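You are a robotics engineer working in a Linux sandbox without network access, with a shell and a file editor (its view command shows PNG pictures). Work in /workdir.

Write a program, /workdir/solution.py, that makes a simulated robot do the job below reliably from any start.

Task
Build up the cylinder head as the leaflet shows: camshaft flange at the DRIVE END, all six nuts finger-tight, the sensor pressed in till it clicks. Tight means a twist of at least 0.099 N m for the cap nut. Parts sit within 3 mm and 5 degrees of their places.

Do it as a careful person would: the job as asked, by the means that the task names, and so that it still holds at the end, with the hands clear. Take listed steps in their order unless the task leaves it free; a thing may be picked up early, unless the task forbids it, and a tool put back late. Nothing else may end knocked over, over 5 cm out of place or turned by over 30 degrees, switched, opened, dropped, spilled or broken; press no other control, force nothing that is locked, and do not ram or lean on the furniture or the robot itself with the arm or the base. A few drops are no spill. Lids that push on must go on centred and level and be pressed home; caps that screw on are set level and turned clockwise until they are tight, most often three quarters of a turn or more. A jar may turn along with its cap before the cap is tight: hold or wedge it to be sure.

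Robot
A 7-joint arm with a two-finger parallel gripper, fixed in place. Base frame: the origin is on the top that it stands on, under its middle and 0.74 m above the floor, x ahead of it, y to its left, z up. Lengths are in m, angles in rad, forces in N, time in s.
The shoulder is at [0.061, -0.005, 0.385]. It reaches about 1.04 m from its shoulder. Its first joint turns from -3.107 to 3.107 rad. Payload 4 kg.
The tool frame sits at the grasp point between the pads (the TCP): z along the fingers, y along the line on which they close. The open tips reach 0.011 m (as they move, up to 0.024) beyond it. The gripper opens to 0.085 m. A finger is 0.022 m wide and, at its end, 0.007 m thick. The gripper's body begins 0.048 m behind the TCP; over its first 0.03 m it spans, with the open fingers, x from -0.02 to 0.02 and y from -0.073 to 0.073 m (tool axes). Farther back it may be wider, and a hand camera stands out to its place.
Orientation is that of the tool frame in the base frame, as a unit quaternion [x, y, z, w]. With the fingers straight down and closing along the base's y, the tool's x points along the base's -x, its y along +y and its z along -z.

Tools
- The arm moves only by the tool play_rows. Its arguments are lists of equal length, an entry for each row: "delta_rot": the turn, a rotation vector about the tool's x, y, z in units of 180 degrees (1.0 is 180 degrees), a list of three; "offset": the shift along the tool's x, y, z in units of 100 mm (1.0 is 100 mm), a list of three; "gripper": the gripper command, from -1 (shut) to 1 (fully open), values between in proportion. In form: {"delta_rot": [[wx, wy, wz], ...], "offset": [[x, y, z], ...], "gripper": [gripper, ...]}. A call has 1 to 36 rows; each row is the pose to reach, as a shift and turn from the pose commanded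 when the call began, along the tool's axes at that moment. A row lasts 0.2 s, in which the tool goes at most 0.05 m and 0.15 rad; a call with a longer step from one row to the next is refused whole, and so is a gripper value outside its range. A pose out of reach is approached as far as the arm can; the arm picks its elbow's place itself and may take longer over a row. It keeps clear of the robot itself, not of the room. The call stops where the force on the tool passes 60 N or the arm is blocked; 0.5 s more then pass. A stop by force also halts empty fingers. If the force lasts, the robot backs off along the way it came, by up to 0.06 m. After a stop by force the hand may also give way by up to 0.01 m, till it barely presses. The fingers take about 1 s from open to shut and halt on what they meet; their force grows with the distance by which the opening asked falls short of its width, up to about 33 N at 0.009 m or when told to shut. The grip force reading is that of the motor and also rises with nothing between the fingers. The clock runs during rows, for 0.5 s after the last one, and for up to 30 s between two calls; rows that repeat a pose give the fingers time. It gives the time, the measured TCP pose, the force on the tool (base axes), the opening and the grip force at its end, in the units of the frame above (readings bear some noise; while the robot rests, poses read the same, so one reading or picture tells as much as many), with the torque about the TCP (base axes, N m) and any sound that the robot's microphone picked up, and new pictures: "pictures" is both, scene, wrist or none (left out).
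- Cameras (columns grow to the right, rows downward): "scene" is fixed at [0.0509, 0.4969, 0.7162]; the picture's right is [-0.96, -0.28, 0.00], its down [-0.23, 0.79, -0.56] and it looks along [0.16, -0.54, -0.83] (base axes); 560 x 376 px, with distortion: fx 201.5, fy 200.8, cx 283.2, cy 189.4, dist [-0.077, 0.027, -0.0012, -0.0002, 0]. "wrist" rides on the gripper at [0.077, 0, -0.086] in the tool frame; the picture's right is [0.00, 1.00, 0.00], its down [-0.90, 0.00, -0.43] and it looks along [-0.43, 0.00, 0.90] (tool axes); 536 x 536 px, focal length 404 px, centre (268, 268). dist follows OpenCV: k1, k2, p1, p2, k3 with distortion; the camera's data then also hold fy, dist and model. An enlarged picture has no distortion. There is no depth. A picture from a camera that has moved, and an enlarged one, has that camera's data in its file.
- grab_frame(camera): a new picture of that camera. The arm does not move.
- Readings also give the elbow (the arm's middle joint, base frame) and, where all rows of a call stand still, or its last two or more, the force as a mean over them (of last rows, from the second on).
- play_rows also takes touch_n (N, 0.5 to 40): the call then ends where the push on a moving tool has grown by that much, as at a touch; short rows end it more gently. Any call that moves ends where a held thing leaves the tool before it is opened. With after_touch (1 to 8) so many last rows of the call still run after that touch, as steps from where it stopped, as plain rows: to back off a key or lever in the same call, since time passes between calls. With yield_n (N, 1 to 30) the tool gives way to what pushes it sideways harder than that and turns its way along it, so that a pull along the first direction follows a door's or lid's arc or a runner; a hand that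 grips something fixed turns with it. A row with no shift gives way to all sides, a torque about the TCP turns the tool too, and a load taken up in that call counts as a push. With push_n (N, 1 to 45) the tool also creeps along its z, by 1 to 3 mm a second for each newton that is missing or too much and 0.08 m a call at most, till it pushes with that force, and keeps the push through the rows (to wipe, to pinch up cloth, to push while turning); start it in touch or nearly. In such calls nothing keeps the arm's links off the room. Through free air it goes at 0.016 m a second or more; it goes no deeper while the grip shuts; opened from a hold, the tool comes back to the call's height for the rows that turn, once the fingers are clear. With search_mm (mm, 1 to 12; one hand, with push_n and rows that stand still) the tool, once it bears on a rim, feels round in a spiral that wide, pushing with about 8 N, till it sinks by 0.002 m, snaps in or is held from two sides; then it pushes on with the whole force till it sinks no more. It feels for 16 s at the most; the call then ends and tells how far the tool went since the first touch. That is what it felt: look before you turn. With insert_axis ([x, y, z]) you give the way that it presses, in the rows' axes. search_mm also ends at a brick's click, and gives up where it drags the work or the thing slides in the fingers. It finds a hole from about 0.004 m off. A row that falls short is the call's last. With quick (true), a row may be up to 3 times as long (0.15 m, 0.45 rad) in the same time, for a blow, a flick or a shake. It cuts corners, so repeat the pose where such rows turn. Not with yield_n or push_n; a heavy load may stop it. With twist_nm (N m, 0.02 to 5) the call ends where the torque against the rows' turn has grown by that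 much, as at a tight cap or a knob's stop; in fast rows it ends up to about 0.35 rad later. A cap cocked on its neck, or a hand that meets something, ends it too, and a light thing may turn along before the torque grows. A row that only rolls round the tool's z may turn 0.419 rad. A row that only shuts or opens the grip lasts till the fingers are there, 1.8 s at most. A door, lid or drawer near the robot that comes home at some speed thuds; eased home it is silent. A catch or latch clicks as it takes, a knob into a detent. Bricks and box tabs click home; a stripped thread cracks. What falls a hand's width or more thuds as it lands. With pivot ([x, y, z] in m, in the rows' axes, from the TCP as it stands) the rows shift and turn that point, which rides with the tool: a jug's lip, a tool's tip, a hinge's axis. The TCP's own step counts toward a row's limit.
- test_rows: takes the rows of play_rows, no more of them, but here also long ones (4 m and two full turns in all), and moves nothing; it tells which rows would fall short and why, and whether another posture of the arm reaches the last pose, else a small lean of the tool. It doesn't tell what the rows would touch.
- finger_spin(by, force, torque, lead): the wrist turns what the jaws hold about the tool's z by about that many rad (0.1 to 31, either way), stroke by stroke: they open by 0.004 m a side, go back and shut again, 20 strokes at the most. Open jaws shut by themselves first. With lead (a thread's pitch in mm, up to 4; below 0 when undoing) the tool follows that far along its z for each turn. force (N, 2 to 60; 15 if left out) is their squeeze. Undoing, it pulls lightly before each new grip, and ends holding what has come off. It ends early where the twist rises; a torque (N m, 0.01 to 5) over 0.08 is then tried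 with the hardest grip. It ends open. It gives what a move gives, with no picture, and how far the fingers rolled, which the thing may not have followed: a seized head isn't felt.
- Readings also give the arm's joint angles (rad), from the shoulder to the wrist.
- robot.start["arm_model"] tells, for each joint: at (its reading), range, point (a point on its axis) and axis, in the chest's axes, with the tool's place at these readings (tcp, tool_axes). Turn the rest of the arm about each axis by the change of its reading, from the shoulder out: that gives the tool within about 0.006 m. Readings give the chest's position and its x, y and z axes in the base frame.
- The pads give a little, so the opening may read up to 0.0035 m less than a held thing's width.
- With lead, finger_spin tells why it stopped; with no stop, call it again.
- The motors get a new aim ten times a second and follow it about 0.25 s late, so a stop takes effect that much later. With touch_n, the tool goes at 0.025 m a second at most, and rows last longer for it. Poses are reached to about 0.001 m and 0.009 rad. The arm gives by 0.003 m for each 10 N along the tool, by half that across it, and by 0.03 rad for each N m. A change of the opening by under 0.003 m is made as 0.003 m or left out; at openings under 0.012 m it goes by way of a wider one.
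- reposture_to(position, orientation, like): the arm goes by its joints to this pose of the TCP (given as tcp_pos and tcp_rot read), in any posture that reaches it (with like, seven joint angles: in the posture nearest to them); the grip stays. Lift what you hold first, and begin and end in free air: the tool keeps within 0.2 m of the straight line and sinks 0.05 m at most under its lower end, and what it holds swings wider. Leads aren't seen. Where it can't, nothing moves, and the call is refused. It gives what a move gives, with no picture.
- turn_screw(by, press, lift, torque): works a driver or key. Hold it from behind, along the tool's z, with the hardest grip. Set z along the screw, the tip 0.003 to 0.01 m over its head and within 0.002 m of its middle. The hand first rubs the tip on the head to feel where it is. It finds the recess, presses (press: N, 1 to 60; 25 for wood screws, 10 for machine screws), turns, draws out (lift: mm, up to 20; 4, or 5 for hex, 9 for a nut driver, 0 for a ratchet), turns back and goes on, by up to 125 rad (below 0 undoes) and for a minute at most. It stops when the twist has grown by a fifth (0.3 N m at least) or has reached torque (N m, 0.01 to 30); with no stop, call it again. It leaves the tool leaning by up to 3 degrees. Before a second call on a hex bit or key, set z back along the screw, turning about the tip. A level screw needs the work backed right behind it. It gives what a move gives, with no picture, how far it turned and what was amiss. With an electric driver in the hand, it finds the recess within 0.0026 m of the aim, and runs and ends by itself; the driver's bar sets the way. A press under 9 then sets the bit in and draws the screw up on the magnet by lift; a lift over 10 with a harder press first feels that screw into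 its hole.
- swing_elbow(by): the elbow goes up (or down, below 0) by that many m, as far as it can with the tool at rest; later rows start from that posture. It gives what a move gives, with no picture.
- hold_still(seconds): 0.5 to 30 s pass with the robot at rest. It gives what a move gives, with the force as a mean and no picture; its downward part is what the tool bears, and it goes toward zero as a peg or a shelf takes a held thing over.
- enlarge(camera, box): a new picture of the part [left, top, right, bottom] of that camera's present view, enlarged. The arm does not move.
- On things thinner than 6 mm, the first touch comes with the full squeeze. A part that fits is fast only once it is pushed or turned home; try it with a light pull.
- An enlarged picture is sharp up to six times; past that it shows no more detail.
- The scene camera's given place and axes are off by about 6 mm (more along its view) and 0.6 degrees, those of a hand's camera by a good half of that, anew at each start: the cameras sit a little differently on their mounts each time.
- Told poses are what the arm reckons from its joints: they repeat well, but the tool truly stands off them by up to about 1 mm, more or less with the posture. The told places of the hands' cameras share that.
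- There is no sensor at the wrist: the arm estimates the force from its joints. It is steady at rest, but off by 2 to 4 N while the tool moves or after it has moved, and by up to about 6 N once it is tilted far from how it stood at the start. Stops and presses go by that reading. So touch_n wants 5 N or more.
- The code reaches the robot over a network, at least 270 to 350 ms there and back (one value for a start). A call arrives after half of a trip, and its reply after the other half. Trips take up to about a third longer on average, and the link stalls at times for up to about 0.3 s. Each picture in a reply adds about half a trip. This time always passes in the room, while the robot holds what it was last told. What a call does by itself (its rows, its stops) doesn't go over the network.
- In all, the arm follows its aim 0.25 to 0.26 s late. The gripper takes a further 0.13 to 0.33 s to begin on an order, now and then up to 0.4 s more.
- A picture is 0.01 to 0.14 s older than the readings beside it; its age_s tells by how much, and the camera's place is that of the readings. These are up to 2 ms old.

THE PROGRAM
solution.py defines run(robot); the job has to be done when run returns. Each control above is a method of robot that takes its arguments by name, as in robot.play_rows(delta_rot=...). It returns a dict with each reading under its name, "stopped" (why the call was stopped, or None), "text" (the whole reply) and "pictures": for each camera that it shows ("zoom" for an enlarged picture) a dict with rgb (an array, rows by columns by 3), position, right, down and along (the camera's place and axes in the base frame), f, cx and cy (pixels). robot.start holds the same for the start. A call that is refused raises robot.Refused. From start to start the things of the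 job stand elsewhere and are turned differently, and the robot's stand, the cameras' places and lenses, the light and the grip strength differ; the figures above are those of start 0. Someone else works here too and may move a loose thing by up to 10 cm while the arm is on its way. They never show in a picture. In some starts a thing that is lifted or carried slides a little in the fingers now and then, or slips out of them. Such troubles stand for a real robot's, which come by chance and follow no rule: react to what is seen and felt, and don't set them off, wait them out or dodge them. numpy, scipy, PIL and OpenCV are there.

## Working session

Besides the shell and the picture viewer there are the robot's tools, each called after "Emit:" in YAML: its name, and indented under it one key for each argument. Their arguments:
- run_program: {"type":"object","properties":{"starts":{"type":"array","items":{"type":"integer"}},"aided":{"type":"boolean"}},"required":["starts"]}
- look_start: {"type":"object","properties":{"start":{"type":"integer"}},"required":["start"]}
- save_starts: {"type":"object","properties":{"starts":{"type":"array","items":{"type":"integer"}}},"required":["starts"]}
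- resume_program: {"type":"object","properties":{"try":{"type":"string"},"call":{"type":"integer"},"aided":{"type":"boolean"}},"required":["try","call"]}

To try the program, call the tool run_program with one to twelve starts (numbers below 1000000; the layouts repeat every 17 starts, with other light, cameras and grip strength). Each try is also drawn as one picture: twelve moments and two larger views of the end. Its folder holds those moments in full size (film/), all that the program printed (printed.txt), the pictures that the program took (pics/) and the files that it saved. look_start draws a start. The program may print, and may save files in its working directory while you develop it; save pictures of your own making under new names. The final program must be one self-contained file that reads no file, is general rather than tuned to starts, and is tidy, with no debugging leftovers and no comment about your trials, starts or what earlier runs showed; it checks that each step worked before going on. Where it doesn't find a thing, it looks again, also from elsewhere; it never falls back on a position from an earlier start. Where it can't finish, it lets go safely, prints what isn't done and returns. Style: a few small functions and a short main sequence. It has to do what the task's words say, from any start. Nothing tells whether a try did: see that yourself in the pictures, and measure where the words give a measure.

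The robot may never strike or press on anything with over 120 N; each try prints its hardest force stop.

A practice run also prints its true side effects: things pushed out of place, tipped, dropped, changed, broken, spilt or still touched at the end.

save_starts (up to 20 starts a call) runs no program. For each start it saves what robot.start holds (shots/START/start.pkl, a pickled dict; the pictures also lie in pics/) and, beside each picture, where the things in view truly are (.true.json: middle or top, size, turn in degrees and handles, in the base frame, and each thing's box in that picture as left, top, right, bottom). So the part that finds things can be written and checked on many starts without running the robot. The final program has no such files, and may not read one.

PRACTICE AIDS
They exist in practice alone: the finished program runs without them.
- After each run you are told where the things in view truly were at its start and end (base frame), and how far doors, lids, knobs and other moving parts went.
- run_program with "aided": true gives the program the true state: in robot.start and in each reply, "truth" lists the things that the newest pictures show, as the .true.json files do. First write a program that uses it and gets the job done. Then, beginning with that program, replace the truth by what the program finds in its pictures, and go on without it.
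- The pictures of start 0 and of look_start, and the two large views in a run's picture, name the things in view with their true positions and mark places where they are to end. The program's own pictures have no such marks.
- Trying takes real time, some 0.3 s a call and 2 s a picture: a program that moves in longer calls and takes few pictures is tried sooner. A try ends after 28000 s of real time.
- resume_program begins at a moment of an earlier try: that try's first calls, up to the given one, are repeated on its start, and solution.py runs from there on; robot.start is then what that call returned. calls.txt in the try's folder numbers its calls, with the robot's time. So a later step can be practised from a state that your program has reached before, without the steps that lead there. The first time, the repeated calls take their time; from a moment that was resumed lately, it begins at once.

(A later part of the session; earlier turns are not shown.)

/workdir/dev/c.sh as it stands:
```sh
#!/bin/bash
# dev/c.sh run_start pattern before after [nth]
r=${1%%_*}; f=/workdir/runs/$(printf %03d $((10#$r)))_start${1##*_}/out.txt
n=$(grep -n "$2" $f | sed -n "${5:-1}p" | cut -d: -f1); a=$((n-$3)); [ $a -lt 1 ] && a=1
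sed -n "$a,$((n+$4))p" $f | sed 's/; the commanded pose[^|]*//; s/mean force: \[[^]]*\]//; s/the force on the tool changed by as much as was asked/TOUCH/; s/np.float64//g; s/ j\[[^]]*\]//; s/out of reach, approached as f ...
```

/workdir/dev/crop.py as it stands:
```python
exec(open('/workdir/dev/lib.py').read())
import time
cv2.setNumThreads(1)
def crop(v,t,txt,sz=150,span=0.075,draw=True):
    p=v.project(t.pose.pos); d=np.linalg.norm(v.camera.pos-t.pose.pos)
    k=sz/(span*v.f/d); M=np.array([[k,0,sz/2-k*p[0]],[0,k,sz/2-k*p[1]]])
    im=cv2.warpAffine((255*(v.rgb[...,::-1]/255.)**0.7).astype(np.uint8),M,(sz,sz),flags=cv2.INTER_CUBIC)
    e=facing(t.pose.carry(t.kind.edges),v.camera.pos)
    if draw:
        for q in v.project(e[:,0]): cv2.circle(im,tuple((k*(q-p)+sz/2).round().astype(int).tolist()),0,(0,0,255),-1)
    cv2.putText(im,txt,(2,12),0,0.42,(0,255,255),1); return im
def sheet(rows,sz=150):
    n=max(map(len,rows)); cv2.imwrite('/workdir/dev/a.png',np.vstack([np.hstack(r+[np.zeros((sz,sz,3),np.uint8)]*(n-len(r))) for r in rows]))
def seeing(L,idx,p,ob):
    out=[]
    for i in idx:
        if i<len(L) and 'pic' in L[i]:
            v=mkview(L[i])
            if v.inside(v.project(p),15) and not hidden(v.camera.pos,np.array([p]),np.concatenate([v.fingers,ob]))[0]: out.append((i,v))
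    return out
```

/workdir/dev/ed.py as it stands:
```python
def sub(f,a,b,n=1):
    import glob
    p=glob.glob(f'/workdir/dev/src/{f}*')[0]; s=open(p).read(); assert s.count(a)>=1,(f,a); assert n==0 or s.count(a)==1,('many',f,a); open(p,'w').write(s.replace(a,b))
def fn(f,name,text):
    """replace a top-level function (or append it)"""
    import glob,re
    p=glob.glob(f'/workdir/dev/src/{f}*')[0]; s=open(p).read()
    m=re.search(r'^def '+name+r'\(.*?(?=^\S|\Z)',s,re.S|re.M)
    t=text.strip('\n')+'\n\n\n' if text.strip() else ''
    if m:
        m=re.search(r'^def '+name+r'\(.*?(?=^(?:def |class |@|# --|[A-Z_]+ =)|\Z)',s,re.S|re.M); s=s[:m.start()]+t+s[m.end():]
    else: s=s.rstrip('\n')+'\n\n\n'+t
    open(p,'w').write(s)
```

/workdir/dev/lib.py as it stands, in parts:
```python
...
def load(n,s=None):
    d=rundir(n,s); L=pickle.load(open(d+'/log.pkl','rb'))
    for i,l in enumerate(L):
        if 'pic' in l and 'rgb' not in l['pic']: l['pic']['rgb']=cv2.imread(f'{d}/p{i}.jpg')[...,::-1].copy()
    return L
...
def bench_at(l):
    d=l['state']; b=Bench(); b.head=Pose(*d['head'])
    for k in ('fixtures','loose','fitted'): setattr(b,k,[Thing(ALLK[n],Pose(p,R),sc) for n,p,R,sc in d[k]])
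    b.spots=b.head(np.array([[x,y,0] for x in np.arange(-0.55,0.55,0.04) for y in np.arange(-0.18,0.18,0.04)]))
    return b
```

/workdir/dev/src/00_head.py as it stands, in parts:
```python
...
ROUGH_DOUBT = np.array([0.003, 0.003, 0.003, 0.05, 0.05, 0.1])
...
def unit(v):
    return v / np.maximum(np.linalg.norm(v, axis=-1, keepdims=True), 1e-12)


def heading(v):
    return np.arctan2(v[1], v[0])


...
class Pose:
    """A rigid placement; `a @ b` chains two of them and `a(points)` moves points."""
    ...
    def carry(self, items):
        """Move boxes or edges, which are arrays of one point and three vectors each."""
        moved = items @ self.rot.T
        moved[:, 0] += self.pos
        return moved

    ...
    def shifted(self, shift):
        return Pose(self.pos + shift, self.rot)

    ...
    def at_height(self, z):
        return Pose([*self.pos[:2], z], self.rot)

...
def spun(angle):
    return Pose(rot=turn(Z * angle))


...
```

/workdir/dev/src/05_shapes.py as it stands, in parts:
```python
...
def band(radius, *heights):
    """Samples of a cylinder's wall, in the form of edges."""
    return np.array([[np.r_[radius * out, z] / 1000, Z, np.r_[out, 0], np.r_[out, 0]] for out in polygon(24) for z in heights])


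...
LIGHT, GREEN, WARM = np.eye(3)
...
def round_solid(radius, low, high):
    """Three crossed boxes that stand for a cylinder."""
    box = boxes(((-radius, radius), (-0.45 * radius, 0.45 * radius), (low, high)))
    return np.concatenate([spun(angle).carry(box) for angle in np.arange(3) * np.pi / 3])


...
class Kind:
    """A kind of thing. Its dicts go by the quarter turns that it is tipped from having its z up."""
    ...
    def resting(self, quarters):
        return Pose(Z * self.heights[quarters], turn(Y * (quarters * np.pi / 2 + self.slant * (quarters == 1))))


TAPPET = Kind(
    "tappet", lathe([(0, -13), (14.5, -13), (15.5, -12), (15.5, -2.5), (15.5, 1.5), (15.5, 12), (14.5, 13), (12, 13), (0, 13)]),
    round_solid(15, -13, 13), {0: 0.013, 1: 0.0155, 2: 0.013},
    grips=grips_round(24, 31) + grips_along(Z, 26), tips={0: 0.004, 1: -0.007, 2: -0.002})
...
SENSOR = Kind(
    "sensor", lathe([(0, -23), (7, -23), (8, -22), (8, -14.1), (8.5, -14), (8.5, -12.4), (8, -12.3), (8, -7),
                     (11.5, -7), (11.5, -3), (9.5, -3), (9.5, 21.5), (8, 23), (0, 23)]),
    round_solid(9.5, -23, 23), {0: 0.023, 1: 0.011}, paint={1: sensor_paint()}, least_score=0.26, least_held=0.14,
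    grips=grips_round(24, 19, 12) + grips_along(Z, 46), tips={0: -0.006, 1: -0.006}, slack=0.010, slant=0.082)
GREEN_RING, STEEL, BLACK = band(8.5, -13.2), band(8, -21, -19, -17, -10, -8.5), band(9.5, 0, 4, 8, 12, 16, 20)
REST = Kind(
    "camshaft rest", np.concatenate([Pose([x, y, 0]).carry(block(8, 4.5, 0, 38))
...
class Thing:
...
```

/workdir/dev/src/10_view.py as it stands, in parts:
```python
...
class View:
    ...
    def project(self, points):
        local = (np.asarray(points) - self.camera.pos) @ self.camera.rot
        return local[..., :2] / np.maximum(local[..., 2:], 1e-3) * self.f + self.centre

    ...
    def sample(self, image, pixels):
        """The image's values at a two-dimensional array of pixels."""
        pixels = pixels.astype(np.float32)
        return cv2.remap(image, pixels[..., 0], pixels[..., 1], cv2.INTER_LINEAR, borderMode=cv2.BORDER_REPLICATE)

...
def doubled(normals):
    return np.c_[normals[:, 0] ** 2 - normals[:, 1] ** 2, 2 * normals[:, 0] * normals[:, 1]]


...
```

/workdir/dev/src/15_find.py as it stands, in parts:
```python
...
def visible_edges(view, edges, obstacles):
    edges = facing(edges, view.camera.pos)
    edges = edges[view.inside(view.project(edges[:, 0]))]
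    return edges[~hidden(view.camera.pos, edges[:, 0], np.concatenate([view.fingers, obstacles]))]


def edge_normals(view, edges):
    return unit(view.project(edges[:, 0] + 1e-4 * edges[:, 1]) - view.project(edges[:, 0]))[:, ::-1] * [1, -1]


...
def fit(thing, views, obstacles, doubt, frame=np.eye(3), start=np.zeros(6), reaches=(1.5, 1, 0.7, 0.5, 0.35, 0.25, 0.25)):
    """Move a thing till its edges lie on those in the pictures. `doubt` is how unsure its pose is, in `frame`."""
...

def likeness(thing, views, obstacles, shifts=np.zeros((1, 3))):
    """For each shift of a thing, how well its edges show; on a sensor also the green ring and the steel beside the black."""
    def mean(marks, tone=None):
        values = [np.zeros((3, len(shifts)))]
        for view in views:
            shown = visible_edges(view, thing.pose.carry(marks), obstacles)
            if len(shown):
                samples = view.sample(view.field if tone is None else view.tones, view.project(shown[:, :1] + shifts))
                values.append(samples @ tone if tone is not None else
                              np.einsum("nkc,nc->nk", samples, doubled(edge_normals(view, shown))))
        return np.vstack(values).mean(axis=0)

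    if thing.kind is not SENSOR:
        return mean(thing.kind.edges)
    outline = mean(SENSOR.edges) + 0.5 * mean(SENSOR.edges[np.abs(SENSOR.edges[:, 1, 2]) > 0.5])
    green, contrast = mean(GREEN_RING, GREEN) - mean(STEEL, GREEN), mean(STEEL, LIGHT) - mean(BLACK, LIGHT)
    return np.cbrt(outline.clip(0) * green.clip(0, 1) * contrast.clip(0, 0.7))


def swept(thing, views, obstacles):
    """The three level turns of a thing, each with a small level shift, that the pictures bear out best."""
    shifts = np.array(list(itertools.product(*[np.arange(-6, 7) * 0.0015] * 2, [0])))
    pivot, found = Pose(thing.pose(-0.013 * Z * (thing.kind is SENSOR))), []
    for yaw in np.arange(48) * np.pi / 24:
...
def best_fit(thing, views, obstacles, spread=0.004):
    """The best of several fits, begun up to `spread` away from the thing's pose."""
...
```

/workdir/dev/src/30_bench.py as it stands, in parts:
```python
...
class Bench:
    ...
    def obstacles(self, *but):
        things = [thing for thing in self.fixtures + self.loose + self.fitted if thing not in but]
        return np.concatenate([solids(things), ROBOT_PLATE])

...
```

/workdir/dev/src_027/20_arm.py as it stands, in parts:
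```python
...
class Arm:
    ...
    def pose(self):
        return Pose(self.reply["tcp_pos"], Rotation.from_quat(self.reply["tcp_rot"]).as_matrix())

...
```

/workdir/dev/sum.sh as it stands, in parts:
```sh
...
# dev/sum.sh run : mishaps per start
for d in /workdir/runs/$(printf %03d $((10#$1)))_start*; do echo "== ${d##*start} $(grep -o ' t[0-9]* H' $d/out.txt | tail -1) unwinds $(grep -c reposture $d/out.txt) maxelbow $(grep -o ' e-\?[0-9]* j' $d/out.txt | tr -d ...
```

View /workdir/dev/a.png

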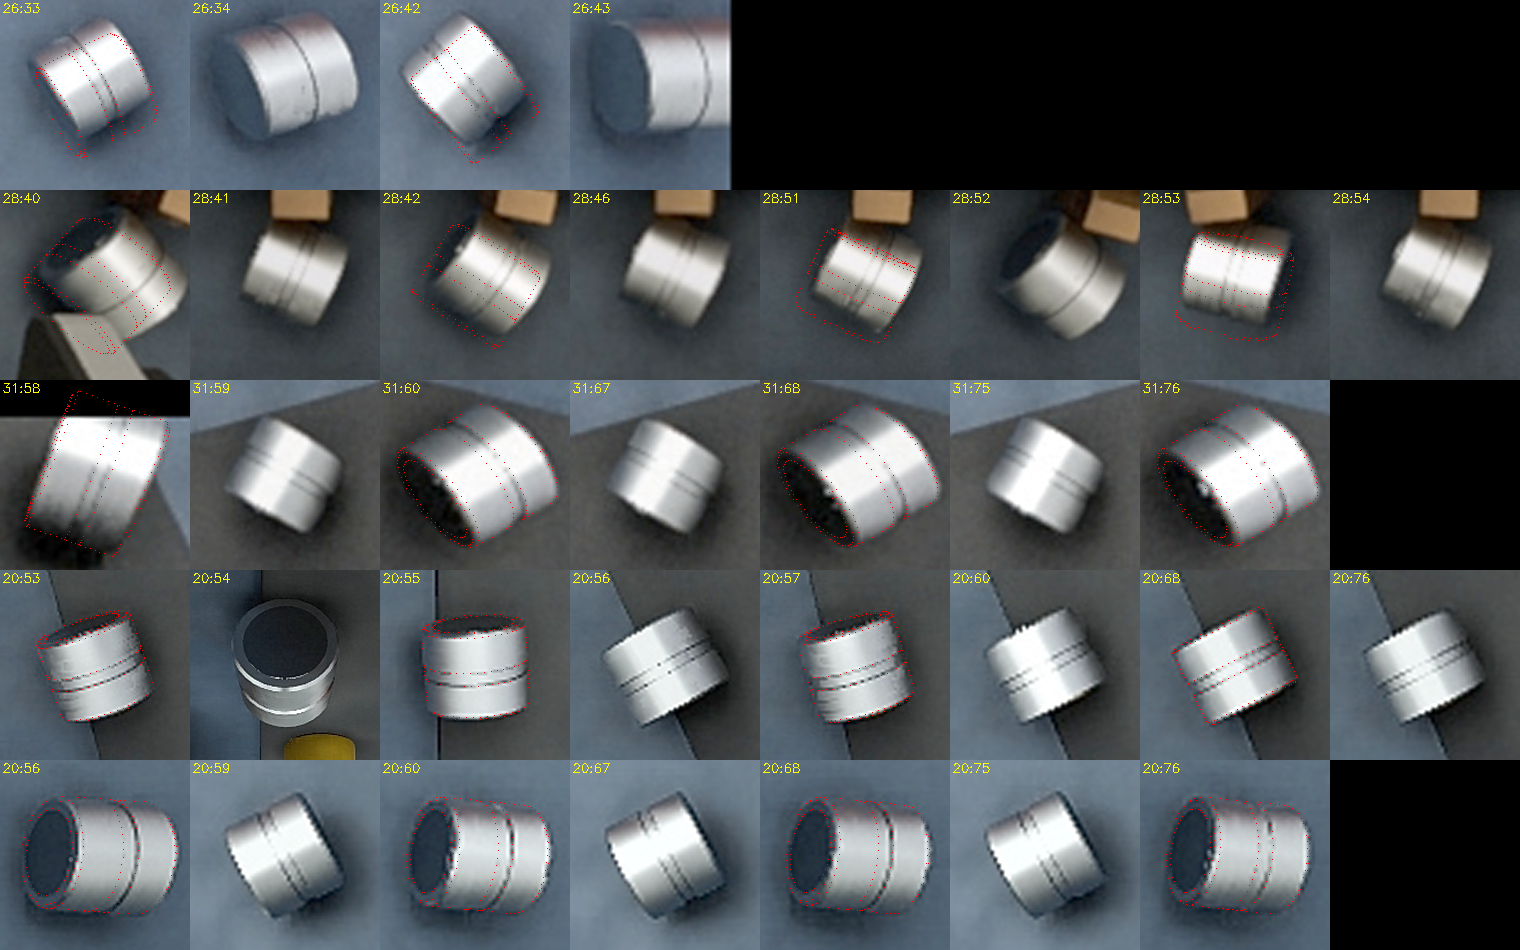

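```bash
cd /workdir; export OMP_NUM_THREADS=1 OPENBLAS_NUM_THREADS=1; cat > /tmp/e.py <<'E'
exec(open('/workdir/dev/ed.py').read())
sub('05','''REST = Kind(''','''TAPPET_WALL, PAST_TAPPET = band(15.5, -11, -8, -5, 5, 8, 11), np.concatenate([band(15.5, -16, 16), band(25, -8, 8)])
REST = Kind(''')
fn('15','likeness','''
def likeness(thing, views, obstacles, shifts=np.zeros((1, 3))):
    """For each shift of a fallen thing, how well its edges show, and the tones of its surfaces where they tell."""
    def mean(marks, tone=None):
        values = [np.zeros((3, len(shifts)))]
        for view in views:
            shown = visible_edges(view, thing.pose.carry(marks), obstacles)
            if len(shown):
                samples = view.sample(view.field if tone is None else view.tones, view.project(shown[:, :1] + shifts))
                values.append(samples @ tone if tone is not None else
                              np.einsum("nkc,nc->nk", samples, doubled(edge_normals(view, shown))))
        return np.vstack(values).mean(axis=0)

    edges = mean(thing.kind.edges)
    if thing.kind is TAPPET:
        if DEBUG: print('   ',edges.round(2),mean(TAPPET_WALL, LIGHT).round(2), mean(PAST_TAPPET, LIGHT).round(2))
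        return edges + 0.4 * (mean(TAPPET_WALL, LIGHT) - mean(PAST_TAPPET, LIGHT)).clip(0)
    if thing.kind is SENSOR:
        outline = edges + 0.5 * mean(SENSOR.edges[np.abs(SENSOR.edges[:, 1, 2]) > 0.5])
        green, contrast = mean(GREEN_RING, GREEN) - mean(STEEL, GREEN), mean(STEEL, LIGHT) - mean(BLACK, LIGHT)
        return np.cbrt(outline.clip(0) * green.clip(0, 1) * contrast.clip(0, 0.7))
    return edges
''')
E
python3 /tmp/e.py; cat > /tmp/lt.py <<'E'
exec(open('/workdir/dev/crop.py').read())
DEBUG=0
C=[(26,[0.389,-0.316,0.016],range(32,46)),(28,[0.362,-0.264,0.016],range(40,56)),(31,[0.306,-0.396,0.018],range(-30,-1)),(20,[0.45,-0.103,0.019],range(-30,-1)),(20,[0.377,-0.357,0.016],range(-30,-1))]
for s,p,idx in C:
    L=load(28,s); idx=[i%len(L) for i in idx]; b=bench_at(L[idx[0]]); ob=b.obstacles(*[t for t in b.loose if t.kind is TAPPET]); S=seeing(L,idx,p,ob)[:8]; V=[v for _,v in S]
    for W in [V]+[[v] for v in V[:4]]:
        DEBUG=0; t=swept(Thing(TAPPET,Pose(p).shifted([0.002,-0.002,0]).at_height(0.0015)@TAPPET.resting(1)),W,ob)[0]
        f=fit(t,W,ob,ROUGH_DOUBT); g=best_fit(t,W,ob,0); E=lambda t:((t.pose.pos-p)*1000).round().astype(int).tolist()+[round(np.degrees(heading(t.pose.rot[:,2])))%180]
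        print(s,len(W),f'swept {t.score:.2f}',E(t),f'fit {f.score:.2f} {likeness(f,W,ob)[0]:.2f}',E(f),f'best {g.score:.2f} {likeness(g,W,ob)[0]:.2f}',E(g),end=''); DEBUG=1; likeness(f,W,ob)
E
python3 /tmp/lt.py | sed 's/np.float64//g'
```

```text
26 4 swept 0.39 [-7, -1, 1, 82] fit 0.36 0.40 [-7, 0, 0, 82] best 0.36 0.39 [-7, 0, 0, 82]    [0.25] [4.7] [4.33]
26 1 swept 0.45 [-3, -7, 1, 172] fit 0.32 0.46 [-2, -6, 1, 173] best 0.31 0.45 [-2, -6, 0, 173]    [0.26] [4.66] [4.15]
26 1 swept 0.50 [-1, -1, 1, 82] fit 0.37 0.51 [0, 0, 2, 86] best 0.38 0.51 [0, 0, 2, 86]    [0.29] [4.59] [4.05]
26 1 swept 0.48 [-3, -4, 1, 172] fit 0.38 0.48 [-2, -4, 0, 173] best 0.38 0.48 [-2, -4, 0, 173]    [0.32] [4.6] [4.19]
26 1 swept 0.63 [-6, -11, 1, 172] fit 0.53 0.68 [-6, -13, 2, 171] best 0.52 0.77 [-6, -13, 2, 171]    [0.38] [4.6] [3.86]
28 8 swept 0.43 [2, -5, 1, 22] fit 0.31 0.46 [1, -5, 1, 24] best 0.30 0.42 [1, -4, 1, 24]    [0.19] [4.47] [3.8]
28 1 swept 0.53 [1, 1, 1, 22] fit 0.38 0.61 [0, 1, 0, 20] best 0.39 0.59 [0, 1, 0, 19]    [0.3] [4.3] [3.53]
28 1 swept 0.51 [2, -5, 1, 22] fit 0.33 0.54 [2, -4, 1, 24] best 0.34 0.53 [2, -4, 1, 24]    [0.25] [4.23] [3.5]
28 1 swept 0.51 [-7, 3, 1, 112] fit 0.39 0.51 [-7, 3, 1, 113] best 0.39 0.49 [-7, 3, 1, 113]    [0.35] [4.19] [3.79]
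28 1 swept 0.48 [4, -8, 1, 22] fit 0.33 0.48 [3, -7, 2, 24] best 0.33 0.50 [3, -7, 2, 25]    [0.2] [4.24] [3.54]
31 7 swept 0.54 [1, -1, -1, 90] fit 0.40 0.57 [1, 0, 0, 89] best 0.40 0.57 [1, 0, 0, 89]    [0.3] [4.7] [4.01]
31 1 swept 0.77 [10, -1, -1, 90] fit 0.52 0.92 [9, 0, -1, 88] best 0.52 0.90 [9, 0, -1, 88]    [0.48] [4.66] [3.56]
31 1 swept 0.63 [-1, -3, -1, 0] fit 0.43 0.67 [0, -3, -2, 2] best 0.43 0.66 [0, -3, -1, 2]    [0.39] [4.52] [3.82]
31 1 swept 0.70 [1, -1, -1, 90] fit 0.43 0.73 [0, -1, -2, 89] best 0.43 0.73 [0, -1, -2, 90]    [0.36] [4.61] [3.69]
31 1 swept 0.62 [-1, -3, -1, 0] fit 0.42 0.66 [-1, -3, -2, 2] best 0.35 0.64 [-1, -3, -1, 3]    [0.39] [4.52] [3.83]
20 8 swept 0.45 [1, -2, -2, 7] fit 0.33 0.48 [0, -2, -2, 5] best 0.33 0.48 [0, -2, -1, 5]    [0.23] [4.64] [4.03]
20 1 swept 0.52 [-6, 0, -2, 97] fit 0.36 0.54 [-5, -1, -2, 95] best 0.36 0.55 [-5, -1, -1, 94]    [0.31] [4.37] [3.77]
20 1 swept 0.45 [-3, 1, -2, 0] fit 0.50 0.65 [0, 0, 0, 3] best 0.52 0.66 [1, 0, 0, 4]    [0.46] [4.2] [3.72]
20 1 swept 0.52 [1, -1, -2, 7] fit 0.41 0.60 [0, 0, -3, 6] best 0.41 0.60 [0, 0, -4, 5]    [0.32] [4.52] [3.81]
20 1 swept 0.56 [-1, 7, -2, 8] fit 0.31 0.55 [-1, 6, -2, 6] best 0.32 0.55 [-1, 6, -2, 6]    [0.23] [4.65] [3.85]
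20 7 swept 0.38 [1, 1, 1, 60] fit 0.40 0.42 [1, 1, 0, 61] best 0.39 0.41 [1, 1, 0, 61]    [0.29] [4.62] [4.3]
20 1 swept 0.55 [1, 3, 1, 60] fit 0.46 0.59 [1, 2, 1, 61] best 0.46 0.59 [0, 2, 1, 61]    [0.39] [4.42] [3.93]
20 1 swept 0.39 [-3, 7, 1, 150] fit 0.33 0.38 [-3, 7, 1, 152] best 0.33 0.38 [-3, 7, 1, 152]    [0.26] [4.51] [4.2]
20 1 swept 0.51 [1, 1, 1, 60] fit 0.43 0.52 [1, 1, 0, 62] best 0.43 0.52 [1, 1, 0, 62]    [0.33] [4.51] [4.03]
20 1 swept 0.38 [-3, 7, 1, 150] fit 0.32 0.37 [-3, 7, 1, 152] best 0.32 0.37 [-4, 7, 1, 152]    [0.25] [4.52] [4.2]
```

```bash
cd /workdir; export OMP_NUM_THREADS=1 OPENBLAS_NUM_THREADS=1; cat > /tmp/lt.py <<'E'
exec(open('/workdir/dev/crop.py').read())
import itertools as it
def level_marks(pts): return np.array([[np.array(p)/1000,Z,-X,-X] for p in pts])
WALL=band(15.5,-11,-8,-5,5,8,11); 
SIDE=level_marks([(0,y,z) for y in (-19,-17,17,19) for z in (-9,-3,3,9)])
ENDS=level_marks([(-10,y,z) for y in (-9,-3,3,9) for z in (-17,-15.5,15.5,17)])
E_=TAPPET.edges; CIRC=E_[np.abs(E_[:,1,2])<0.5]; GEN=E_[np.abs(E_[:,1,2])>0.5]
shifts=np.array(list(it.product(*[np.arange(-8,9)*0.0015]*2,[0])))
def terms(pose,v,ob):
    out=[];n=[]
    own=np.concatenate([ob,pose.carry(round_solid(14,-13,13))])
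    for k,(M,o) in enumerate(((CIRC,ob),(GEN,ob),(WALL,ob),(SIDE,own),(ENDS,own),(WALL,ob))):
        e=visible_edges(v,pose.carry(M),o)
        if k==5 and len(e):
            d=unit(v.camera.pos-e[:,0]); r=2*(d*e[:,2]).sum(1)[:,None]*e[:,2]-d; e=e[r[:,2]>-0.2]
        n.append(len(e))
        if not len(e): out.append(np.zeros(len(shifts))); continue
        s=v.sample(v.field if k<2 else v.tones,v.project(e[:,:1]+shifts))
        out.append(np.einsum('nkc,nc->k',s,doubled(edge_normals(v,e))) if k<2 else s[...,0].sum(0))
    return np.array(out),np.array(n)
C=[(26,[0.389,-0.316,0.016],range(32,46),82),(28,[0.362,-0.264,0.016],range(40,56),22),(31,[0.306,-0.396,0.018],range(-30,-1),89),(20,[0.45,-0.103,0.019],range(-30,-1),4),(20,[0.377,-0.357,0.016],range(-30,-1),60)]
D=[]
for s,p,idx,yaw in C:
    L=load(28,s); idx=[i%len(L) for i in idx]; b=bench_at(L[idx[0]]); ob=b.obstacles(*[t for t in b.loose if t.kind is TAPPET]); S=seeing(L,idx,p,ob)[:8]
    R=[[terms(Pose(p).at_height(0.0015)@spun(np.radians(yaw)+k*np.pi/24)@TAPPET.resting(1),v,ob) for k in range(24)] for _,v in S]
    D.append((s,np.array([[r[0] for r in x] for x in R]),np.array([[r[1] for r in x] for x in R])))
pickle.dump((D,shifts),open('/tmp/tt.pkl','wb'))
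E
python3 /tmp/lt.py; cat > /tmp/lt2.py <<'E'
import pickle,itertools,numpy as np
D,shifts=pickle.load(open('/tmp/tt.pkl','rb'))
for W in ([1,0,0,0,0,0],[1,0.3,0,0,0,0],[1,0,.4,-.2,-.2,0],[1,0,0,-.2,-.2,.4],[1,0,1,-.5,-.5,0],[1,0,0,-.5,-.5,1],[1,0,1,-1,0,0],[1,0,0,-1,0,1],[1,0,0,-.5,0,.5],[1,0,0.5,-.5,0,0],[1,0,0,0,-.5,.5],[0,0,1,-.5,-.5,0]):
    o=''
    for m in (1,3):
        err=[];bad=0;sc=[]
        for s,R,n in D:
            for c in itertools.combinations(range(len(R)),m):
                c=list(c); S=np.einsum('ykn,k->yn',R[c].sum(0)/np.maximum(n[c].sum(0),1)[...,None],np.array(W,float)); y,k=np.unravel_index(S.argmax(),S.shape)
                err.append(np.linalg.norm(shifts[k])*1000); bad+=min(y,24-y)>2; sc.append(S.max())
        o+=f' | {m}: yawbad {bad}/{len(err)} err {np.percentile(err,[50,90,100]).round(1)} sc {np.percentile(sc,[0,50]).round(2)}'
    print(W,o)
E
python3 /tmp/lt2.py
```

```text
[1, 0, 0, 0, 0, 0]  | 1: yawbad 21/34 err [ 4.2  8.9 13.4] sc [0.22 0.29] | 3: yawbad 113/186 err [ 3.4  5.1 12.1] sc [0.18 0.26]
[1, 0.3, 0, 0, 0, 0]  | 1: yawbad 18/34 err [ 3.4  6.6 13.4] sc [0.32 0.39] | 3: yawbad 87/186 err [2.1 4.7 7.5] sc [0.25 0.33]
[1, 0, 0.4, -0.2, -0.2, 0]  | 1: yawbad 17/34 err [ 3.   6.  13.4] sc [0.42 0.61] | 3: yawbad 26/186 err [1.5 4.5 7.6] sc [0.37 0.54]
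[1, 0, 0, -0.2, -0.2, 0.4]  | 1: yawbad 12/34 err [ 1.5  3.9 12.1] sc [0.47 0.76] | 3: yawbad 10/186 err [0.  1.5 4.2] sc [0.47 0.73]
[1, 0, 1, -0.5, -0.5, 0]  | 1: yawbad 16/34 err [ 2.6  6.2 12.4] sc [0.79 1.08] | 3: yawbad 7/186 err [1.5 3.4 6.7] sc [0.65 1.06]
[1, 0, 0, -0.5, -0.5, 1]  | 1: yawbad 4/34 err [0.8 2.1 4.7] sc [0.95 1.5 ] | 3: yawbad 3/186 err [0.  1.5 2.1] sc [0.95 1.53]
[1, 0, 1, -1, 0, 0]  | 1: yawbad 20/34 err [ 3.2  8.4 12.1] sc [0.81 1.13] | 3: yawbad 26/186 err [ 1.5  3.  11.4] sc [0.71 1.08]
[1, 0, 0, -1, 0, 1]  | 1: yawbad 11/34 err [ 1.5  4.2 11.4] sc [1.08 1.56] | 3: yawbad 63/186 err [1.5 2.1 3.4] sc [1.11 1.55]
[1, 0, 0, -0.5, 0, 0.5]  | 1: yawbad 14/34 err [ 1.8  4.4 12.1] sc [0.61 0.89] | 3: yawbad 47/186 err [1.5 2.1 3.4] sc [0.61 0.86]
[1, 0, 0.5, -0.5, 0, 0]  | 1: yawbad 17/34 err [ 2.1  6.2 12.1] sc [0.5  0.69] | 3: yawbad 34/186 err [1.5 3.2 4.7] sc [0.42 0.64]
[1, 0, 0, 0, -0.5, 0.5]  | 1: yawbad 13/34 err [ 1.5  4.7 13.4] sc [0.62 0.9 ] | 3: yawbad 35/186 err [0.  1.5 4.7] sc [0.59 0.87]
[0, 0, 1, -0.5, -0.5, 0]  | 1: yawbad 9/34 err [ 2.6  6.1 10.9] sc [0.62 0.93] | 3: yawbad 4/186 err [1.5 3.4 6.2] sc [0.53 0.93]
```

```bash
cd /workdir; cat > /tmp/lt2.py <<'E'
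import pickle,itertools,numpy as np
D,shifts=pickle.load(open('/tmp/tt.pkl','rb'))
F={'add':lambda e,c:e+c,'add.7':lambda e,c:e+.7*c,'geo':lambda e,c:np.sqrt(e.clip(0)*c.clip(0)),'geo2':lambda e,c:np.cbrt(e.clip(0)*c.clip(0)**2),'geo3':lambda e,c:(e.clip(0)*c.clip(0)**3)**.25}
for k_,f in F.items():
    o=''
    for m in (1,3):
        err=[];bad=0;sc=[];E=[];Cc=[]
        for s,R,n in D:
            for c in itertools.combinations(range(len(R)),m):
                c=list(c); r=R[c].sum(0); N=np.maximum(n[c].sum(0),1)[...,None]; e=r[:,0]/N[:,0]; ct=r[:,5]/N[:,5]-(r[:,3]+r[:,4])/(N[:,3]+N[:,4]); S=f(e,ct); y,k=np.unravel_index(S.argmax(),S.shape)
                err.append(np.linalg.norm(shifts[k])*1000); bad+=min(y,24-y)>2; sc.append(S.max()); E.append(e[y,k]); Cc.append(ct[y,k])
        o+=f' | {m}: bad {bad}/{len(err)} err {np.percentile(err,[50,90,100]).round(1)} sc {np.percentile(sc,[0,50]).round(2)} e{np.percentile(E,[0,50]).round(2)} c{np.percentile(Cc,[0,50]).round(2)}'
    print(k_,o)
E
python3 /tmp/lt2.py; grep -nv '^ ' runs/028_start31/out.txt runs/028_start20/out.txt | cut -c1-110; W=130 dev/c.sh 28_31 'sits badly' 26 24
```

```text
add  | 1: bad 5/34 err [1.5 2.1 7.5] sc [0.95 1.5 ] e[0.1  0.23] c[0.8 1.3] | 3: bad 3/186 err [0.  1.5 2.1] sc [0.95 1.52] e[0.1  0.22] c[0.8  1.31]
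add.7  | 1: bad 7/34 err [ 1.5  2.1 10.9] sc [0.71 1.13] e[0.1  0.24] c[0.79 1.29] | 3: bad 5/186 err [0.  1.5 4.2] sc [0.71 1.12] e[0.1  0.22] c[0.8  1.31]
geo  | 1: bad 16/34 err [ 1.5  4.7 12.1] sc [0.36 0.56] e[0.18 0.27] c[0.69 1.26] | 3: bad 40/186 err [0.  3.  4.7] sc [0.37 0.51] e[0.14 0.24] c[0.65 1.31]
geo2  | 1: bad 12/34 err [ 1.5  3.9 10.9] sc [0.46 0.73] e[0.16 0.27] c[0.69 1.26] | 3: bad 15/186 err [0.  1.5 4.2] sc [0.46 0.7 ] e[0.13 0.23] c[0.8  1.31]
geo3  | 1: bad 8/34 err [1.5 2.1 7.5] sc [0.52 0.82] e[0.14 0.25] c[0.79 1.26] | 3: bad 10/186 err [0.  1.5 4.2] sc [0.52 0.81] e[0.11 0.22] c[0.8  1.31]
runs/028_start31/out.txt:41:the fingers did not close well on the tappet; trying again
runs/028_start31/out.txt:74:the tappet slipped out of the fingers; trying again
runs/028_start31/out.txt:112:the tappet is not where it was; trying again
runs/028_start31/out.txt:132:the tappet sits badly in the fingers; putting it down
runs/028_start31/out.txt:150:the tappet sits badly in the fingers; putting it down
runs/028_start31/out.txt:154:the tappet was let go on the way; trying again
runs/028_start31/out.txt:320:Stopped: no tappet is to be seen. Not fitted: {'tappet': 1, 'camshaft': 1, 'beari
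runs/028_start20/out.txt:72:the tappet slipped out of the fingers; trying again
runs/028_start20/out.txt:98:the tappet is not where it was; trying again
runs/028_start20/out.txt:150:the tappet slipped out of the fingers; trying again
runs/028_start20/out.txt:183:the tappet slipped out of the fingers; trying again
runs/028_start20/out.txt:216:the tappet slipped out of the fingers; trying again
runs/028_start20/out.txt:231:the tappet is not where it was; trying again
runs/028_start20/out.txt:287:Stopped: no tappet is to be seen. Not fitted: {'tappet': 2, 'camshaft': 1, 'beari
  [86] feel<set_aside touch_n=6 n3 t200 H[-341.0,-186.4,27.3] L45 F[-3,-1,-1] w30.8 e5 stopped in row 3: TOUCH
  [87] grip<let_go  n1 t202 H[-340.9,-186.4,27.3] L45 F[-3,-1,0] w41.2 e5 
  [88] move<let_go  n2 t203 H[-340.7,-185.4,83.4] L45 F[-2,1,0] w41.6 e6 
  [89] travel<view_from_above  n12 t207 H[-318.1,-138.8,187.6] L25 F[-2,2,0] w85.1 e-5 
  [90] pic 27 view_from_above
 look tappet [(0.39), (0.41)] [ 1.  2. -2.  0.  2. -4.]
the tappet is not where it was; trying again
  [91] fit_part<run  n2 t210 H[-317.3,-139.1,243.3] L26 F[-1,0,-2] w85.1 e6 
  [92] travel<view_from_above  n4 t212 H[-242.2,-137.7,229.2] L25 F[-1,1,0] w85.1 e3 
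  [93] pic 28 view_from_above
  [94] travel<view_from_above  n6 t215 H[-392.9,-140.5,229.2] L25 F[1,2,0] w85.1 e6 
  [95] pic 29 view_from_above
  [96] travel<view_from_above  n5 t217 H[-318.5,-199.5,229.0] L25 F[-1,0,0] w85.1 e7 
  [97] pic 30 view_from_above
 plan tappet q0 c2 w31 True True
  [98] travel<approach  n7 t224 H[-386.3,-80.9,98.8] L0 F[-1,1,-2] w47.2 e11 
  [99] raise_elbow<travel swing_elbow [-1.0,0.7,0.3,2.0,-0.6,0.5,0.8] t226 H[-385.7,-81.5,99.0] L0 F[-2,0,-1] w47.2 e6 OOR: row 1
  [100] pic 31 approach
 look tappet [(0.63), (0.63)] [-0. -0.  1. -0.  0. -3.]
  [101] move<grasp  n1 t228 H[-385.8,-80.8,85.1] L0 F[0,1,0] w47.2 e6 
  [102] feel<grasp touch_n=8 n4 t230 H[-386.5,-80.9,45.6] L0 F[-1,0,0] w47.2 e5 
  [103] grip<grasp  n1 t232 H[-386.3,-80.8,46.0] L0 F[-1,1,1] w30.8 e5 
  [104] travel<carry  n16 t236 H[-112.4,1.5,156.6] L0 F[-1,1,-1] w30.8 e0 
  [105] pic 32 insert
 held tappet 0.33 [ 0.   0.3  1.1 -0.1 15.5  0.1]
 held tappet 0.39 [0.2 0.6 1.4 1.  2.  0.1]
the tappet sits badly in the fingers; putting it down
  [106] travel<carry  n31 t245 H[-323.3,-171.8,74.8] L0 F[-1,6,16] w30.8 e17 
  [107] raise_elbow<travel swing_elbow [-0.9,0.9,0.2,1.8,-0.3,0.5,-1.8] t247 H[-323.5,-172.2,74.7] L0 F[-1,6,17] w30.8 e4 OOR: row
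  [108] feel<set_aside touch_n=6 n4 t249 H[-324.3,-171.5,74.0] L0 F[0,2,-2] w30.4 e4 stopped in row 1: TOUCH
  [109] grip<let_go  n1 t250 H[-324.1,-171.4,74.0] L0 F[0,2,-2] w41.2 e4 
  [110] move<let_go  n2 t252 H[-323.8,-170.8,130.4] L0 F[-1,-2,-2] w41.2 e4 
 plan tappet q0 c1 w31 True True
  [111] travel<approach  n25 t258 H[-325.2,-170.8,129.4] L0 F[-2,2,-2] w47.2 e-12 
  [112] raise_elbow<travel swing_elbow [-1.1,0.7,-0.1,1.8,0.1,0.6,1.0] t260 H[-324.9,-170.3,129.0] L0 F[-2,2,0] w47.2 e-2 OOR: row
  [113] pic 33 approach
 look tappet [(0.64), (0.64)] [ 0. -1.  1. -4.  6. 13.]
  [114] move<grasp  n1 t262 H[-324.4,-173.4,114.9] L0 F[0,2,0] w47.2 e-2 
  [115] feel<grasp touch_n=8 n4 t265 H[-324.0,-172.8,75.2] L0 F[-1,0,1] w47.2 e-2 
  [116] grip<grasp  n1 t266 H[-324.0,-172.8,75.5] L0 F[-1,0,1] w30.4 e-2 
  [117] travel<carry  n12 t270 H[-112.3,0.2,155.2] L0 F[-3,0,0] w30.4 e-3 
  [118] pic 34 insert
 held tappet 0.39 [ 0.   0.6 -0.5  3.   3.5 -0.2]
 held tappet 0.39 [ 0.   0.6 -0.5  3.   3.5 -0.2]
the tappet sits badly in the fingers; putting it down
  [119] travel<carry  n23 t275 H[-348.2,-113.0,90.0] L0 F[-2,0,-2] w0.0 e3 stopped in row 18: the held thing left the tool
  [120] grip<let_go  n1 t277 H[-348.2,-112.9,89.9] L0 F[-1,0,-1] w40.9 e3 
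  [121] move<let_go  n2 t279 H[-348.5,-112.6,145.2] L0 F[-1,1,-2] w40.9 e3 
the tappet was let go on the way; trying again
  [122] fit_part<run  n2 t280 H[-348.4,-113.1,200.4] L0 F[0,0,-1] w40.9 e3 
  [123] travel<view_from_above  n4 t282 H[-269.9,-132.4,230.7] L13 F[0,1,-1] w84.8 e2 
```

```bash
cd /workdir; sed -n '62,72p;88,98p;138,232p' runs/028_start20/out.txt | grep -v 'view_from_above\|raise_elbow\|fit_part\|move<\|pic ' | sed 's/; the commanded pose[^|]*//; s/the force on the tool changed by as much as was asked/TOUCH/; s/np.float64//g; s/ j\[[^]]*\]//; s/ e-\?[0-9]* / /' | cut -c1-135; W=130 dev/c.sh 28_25 'sits badly' 9 0
```

```text
 seated tappet 0.57 0.8 0.61 [-0.4 -1.5  1.8 -6.6  9.7  3.8]
 plan tappet q0 c2 w31 True True
  [51] travel<approach  n15 t133 H[-506.4,-135.1,96.0] L0 F[-1,1,0] w47.3 
 look tappet [(0.62), (0.62)] [ 0. -0.  1.  0.  0. -4.]
  [54] feel<grasp touch_n=8 n5 t137 H[-506.0,-135.9,41.5] L0 F[-1,-1,1] w47.3 
  [55] grip<grasp  n1 t139 H[-505.9,-136.1,42.0] L0 F[-1,-1,1] w30.5 mean force: [-0.67, -0.74, 1.05]
  [56] travel<carry  n24 t140 H[-455.1,-134.3,91.0] L0 F[-1,-1,1] w0.0 stopped in row 4: the held thing left the tool
the tappet slipped out of the fingers; trying again
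  [69] feel<grasp touch_n=8 n4 t163 H[-554.8,-59.9,36.5] L30 F[-1,0,1] w47.3 
  [70] grip<grasp  n1 t166 H[-554.9,-60.1,37.3] L30 F[0,0,3] w30.8 mean force: [-0.99, -0.51, 1.55]
  [71] travel<carry  n23 t171 H[-539.5,-41.3,44.7] L60 F[-2,0,0] w30.8 
  [72] feel<set_aside touch_n=6 n3 t174 H[-538.4,-41.7,21.5] L60 F[-1,0,1] w30.8 stopped in row 3: TOUCH
  [73] grip<let_go  n1 t175 H[-538.5,-41.7,21.4] L60 F[-1,-1,0] w41.6 mean force: [-0.67, -0.54, 0.17]
 look tappet [(0.37)] [   -5.     5.    -1.    -5.    -1. -3137.]
the tappet is not where it was; trying again
  [107] grip<let_go  n1 t247 H[-40.8,0.2,125.0] L0 F[0,0,2] w41.3 mean force: [-0.46, 0.52, 1.85]
 seated tappet 0.6 1.3 0.62 [-0.6  1.1  1.6  5.1 -2.5 -0.6]
 plan tappet q0 c1 w31 True True
  [110] travel<approach  n15 t254 H[-394.5,-230.2,94.5] L0 F[-1,1,1] w47.3 
 look tappet [(0.63), (0.63)] [  0.  -0.   2.  -0.  -0. -65.]
  [113] feel<grasp touch_n=8 n5 t259 H[-394.6,-229.5,41.4] L0 F[-1,1,1] w47.3 
  [114] grip<grasp  n1 t261 H[-394.7,-229.7,41.9] L0 F[-1,1,1] w30.5 mean force: [-0.63, 0.94, 0.96]
  [115] travel<carry  n19 t262 H[-322.6,-211.7,90.6] L0 F[0,0,1] w0.0 stopped in row 4: the held thing left the tool
the tappet slipped out of the fingers; trying again
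 plan tappet q0 c1 w31 True True
  [123] travel<approach  n7 t280 H[-439.1,-218.9,95.1] L0 F[0,0,2] w47.3 
 look tappet [(0.62), (0.61)] [ 0.  0.  2. -0. -0.  5.]
  [126] feel<grasp touch_n=8 n4 t284 H[-438.5,-218.1,41.7] L0 F[0,0,1] w47.3 
  [127] grip<grasp  n1 t286 H[-438.3,-218.2,42.2] L0 F[0,0,1] w30.8 mean force: [-0.32, 0.31, 1.05]
  [128] travel<carry  n25 t292 H[40.6,-1.9,156.0] L0 F[0,1,1] w30.8 
 held tappet 0.57 [-0.1 -0.3  1.1 -3.4 -6.6  0. ]
  [131] feel<insert touch_n=6 n3 t296 H[39.8,-0.3,121.3] L0 F[-1,0,3] w30.8 stopped in row 3: TOUCH
 left 0.4
  [132] grip<let_go  n1 t297 H[39.9,-1.7,121.1] L0 F[-1,0,2] w41.3 mean force: [-1.47, 0.38, 2.73]
 seated tappet 0.6 0.7 0.61 [-0.1  1.   1.5  8.  -6.9 -0.9]
 plan tappet q0 c1 w31 True True
  [135] travel<approach  n19 t304 H[-278.6,-78.6,98.6] L0 F[0,-1,0] w47.3 
 look tappet [(0.63), (0.63)] [ 0. -1.  1.  0. -0. 32.]
  [138] feel<grasp touch_n=8 n5 t308 H[-279.0,-78.9,44.6] L0 F[-1,0,1] w47.3 
  [139] grip<grasp  n1 t310 H[-279.2,-79.0,45.1] L0 F[-1,0,2] w30.8 mean force: [-0.86, -0.04, 1.56]
  [140] travel<carry  n21 t314 H[43.3,-116.1,112.3] L0 F[-1,0,0] w0.0 stopped in row 15: the held thing left the tool
the tappet slipped out of the fingers; trying again
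 plan tappet q0 c1 w31 True True
  [148] travel<approach  n6 t330 H[-8.4,-114.2,93.8] L0 F[-1,0,1] w46.7 
 look tappet [(0.63), (0.62)] [ 1. -0.  2.  0. -0.  8.]
  [151] feel<grasp touch_n=8 n4 t334 H[-8.2,-115.8,41.7] L0 F[0,0,1] w46.7 
  [152] grip<grasp  n1 t336 H[-8.2,-115.7,41.8] L0 F[0,0,1] w30.5 mean force: [-0.36, 0.41, 1.05]
  [153] travel<carry  n15 t340 H[75.5,1.0,155.6] L0 F[0,1,1] w30.5 
 held tappet 0.58 [-0.2  0.3  0.3 -1.7 -0.7 -0.3]
  [156] feel<insert touch_n=6 n3 t344 H[75.9,0.2,120.5] L0 F[0,-1,1] w30.5 stopped in row 3: TOUCH
 left 0.5
  [157] grip<let_go  n1 t346 H[75.1,-0.3,120.4] L0 F[0,0,1] w41.3 mean force: [-0.66, -0.25, 0.87]
 seated tappet 0.58 1.0 0.61 [-0.5  1.3  2.  12.1 -0.9 -8.2]
 plan tappet q0 c9 w31 True True
  [160] travel<approach  n27 t355 H[-251.9,96.2,95.8] L15 F[0,0,2] w47.3 
 look tappet [(0.57), (0.57)] [-0. -1.  2. -0. -0.  3.]
  [163] feel<grasp touch_n=8 n4 t359 H[-253.2,96.6,42.2] L15 F[-1,0,1] w47.3 
  [164] grip<grasp  n1 t361 H[-253.2,96.5,42.5] L15 F[-1,0,2] w30.8 mean force: [-1.14, 0.23, 1.65]
  [165] travel<carry  n27 t364 H[-222.2,-121.0,89.4] L12 F[-1,-1,1] w0.0 stopped in row 11: the held thing left the tool
the tappet slipped out of the fingers; trying again
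 look tappet [(0.41), (0.4)] [ -0.   1.  -1.   0.  -0. -25.]
 plan tappet q1 c15 w31 True False
  [175] travel<approach  n10 t384 H[-261.5,-133.7,87.7] L45 F[1,-1,2] w47.3 
 look tappet [(0.33)] [ 0. -0.  0.  0.  0.  1.]
the tappet is not where it was; trying again
 look nut [(0.64), (0.64)] [ -0.   0.  -0.   0.   0. -24.]
  [319] move<grasp  n1 t766 H[485.0,-111.0,70.1] L30 F[1,0,2] w28.8 e5 
  [320] feel<grasp touch_n=8 n5 t769 H[484.6,-111.2,29.5] L30 F[0,0,2] w28.8 e5 
  [321] grip<grasp  n1 t770 H[484.9,-110.8,29.5] L30 F[1,-1,2] w12.8 e5 
  [322] travel<carry  n29 t777 H[-182.4,-25.8,215.0] L30 F[1,1,1] w12.8 e25 
  [323] raise_elbow<travel swing_elbow [1.0,0.5,0.5,2.1,0.3,0.9,-2.3] t780 H[-182.2,-26.7,214.8] L30 F[1,1,1] w12.8 e7 OOR: row 1
  [324] pic 60 insert
 held nut 0.34 [ -0.1   0.2  -0.1   2.5 -17.3   1.4]
 held nut 0.34 [ -0.2   0.2  -0.3   3.  -31.8   1.8]
the nut sits badly in the fingers; putting it down
```

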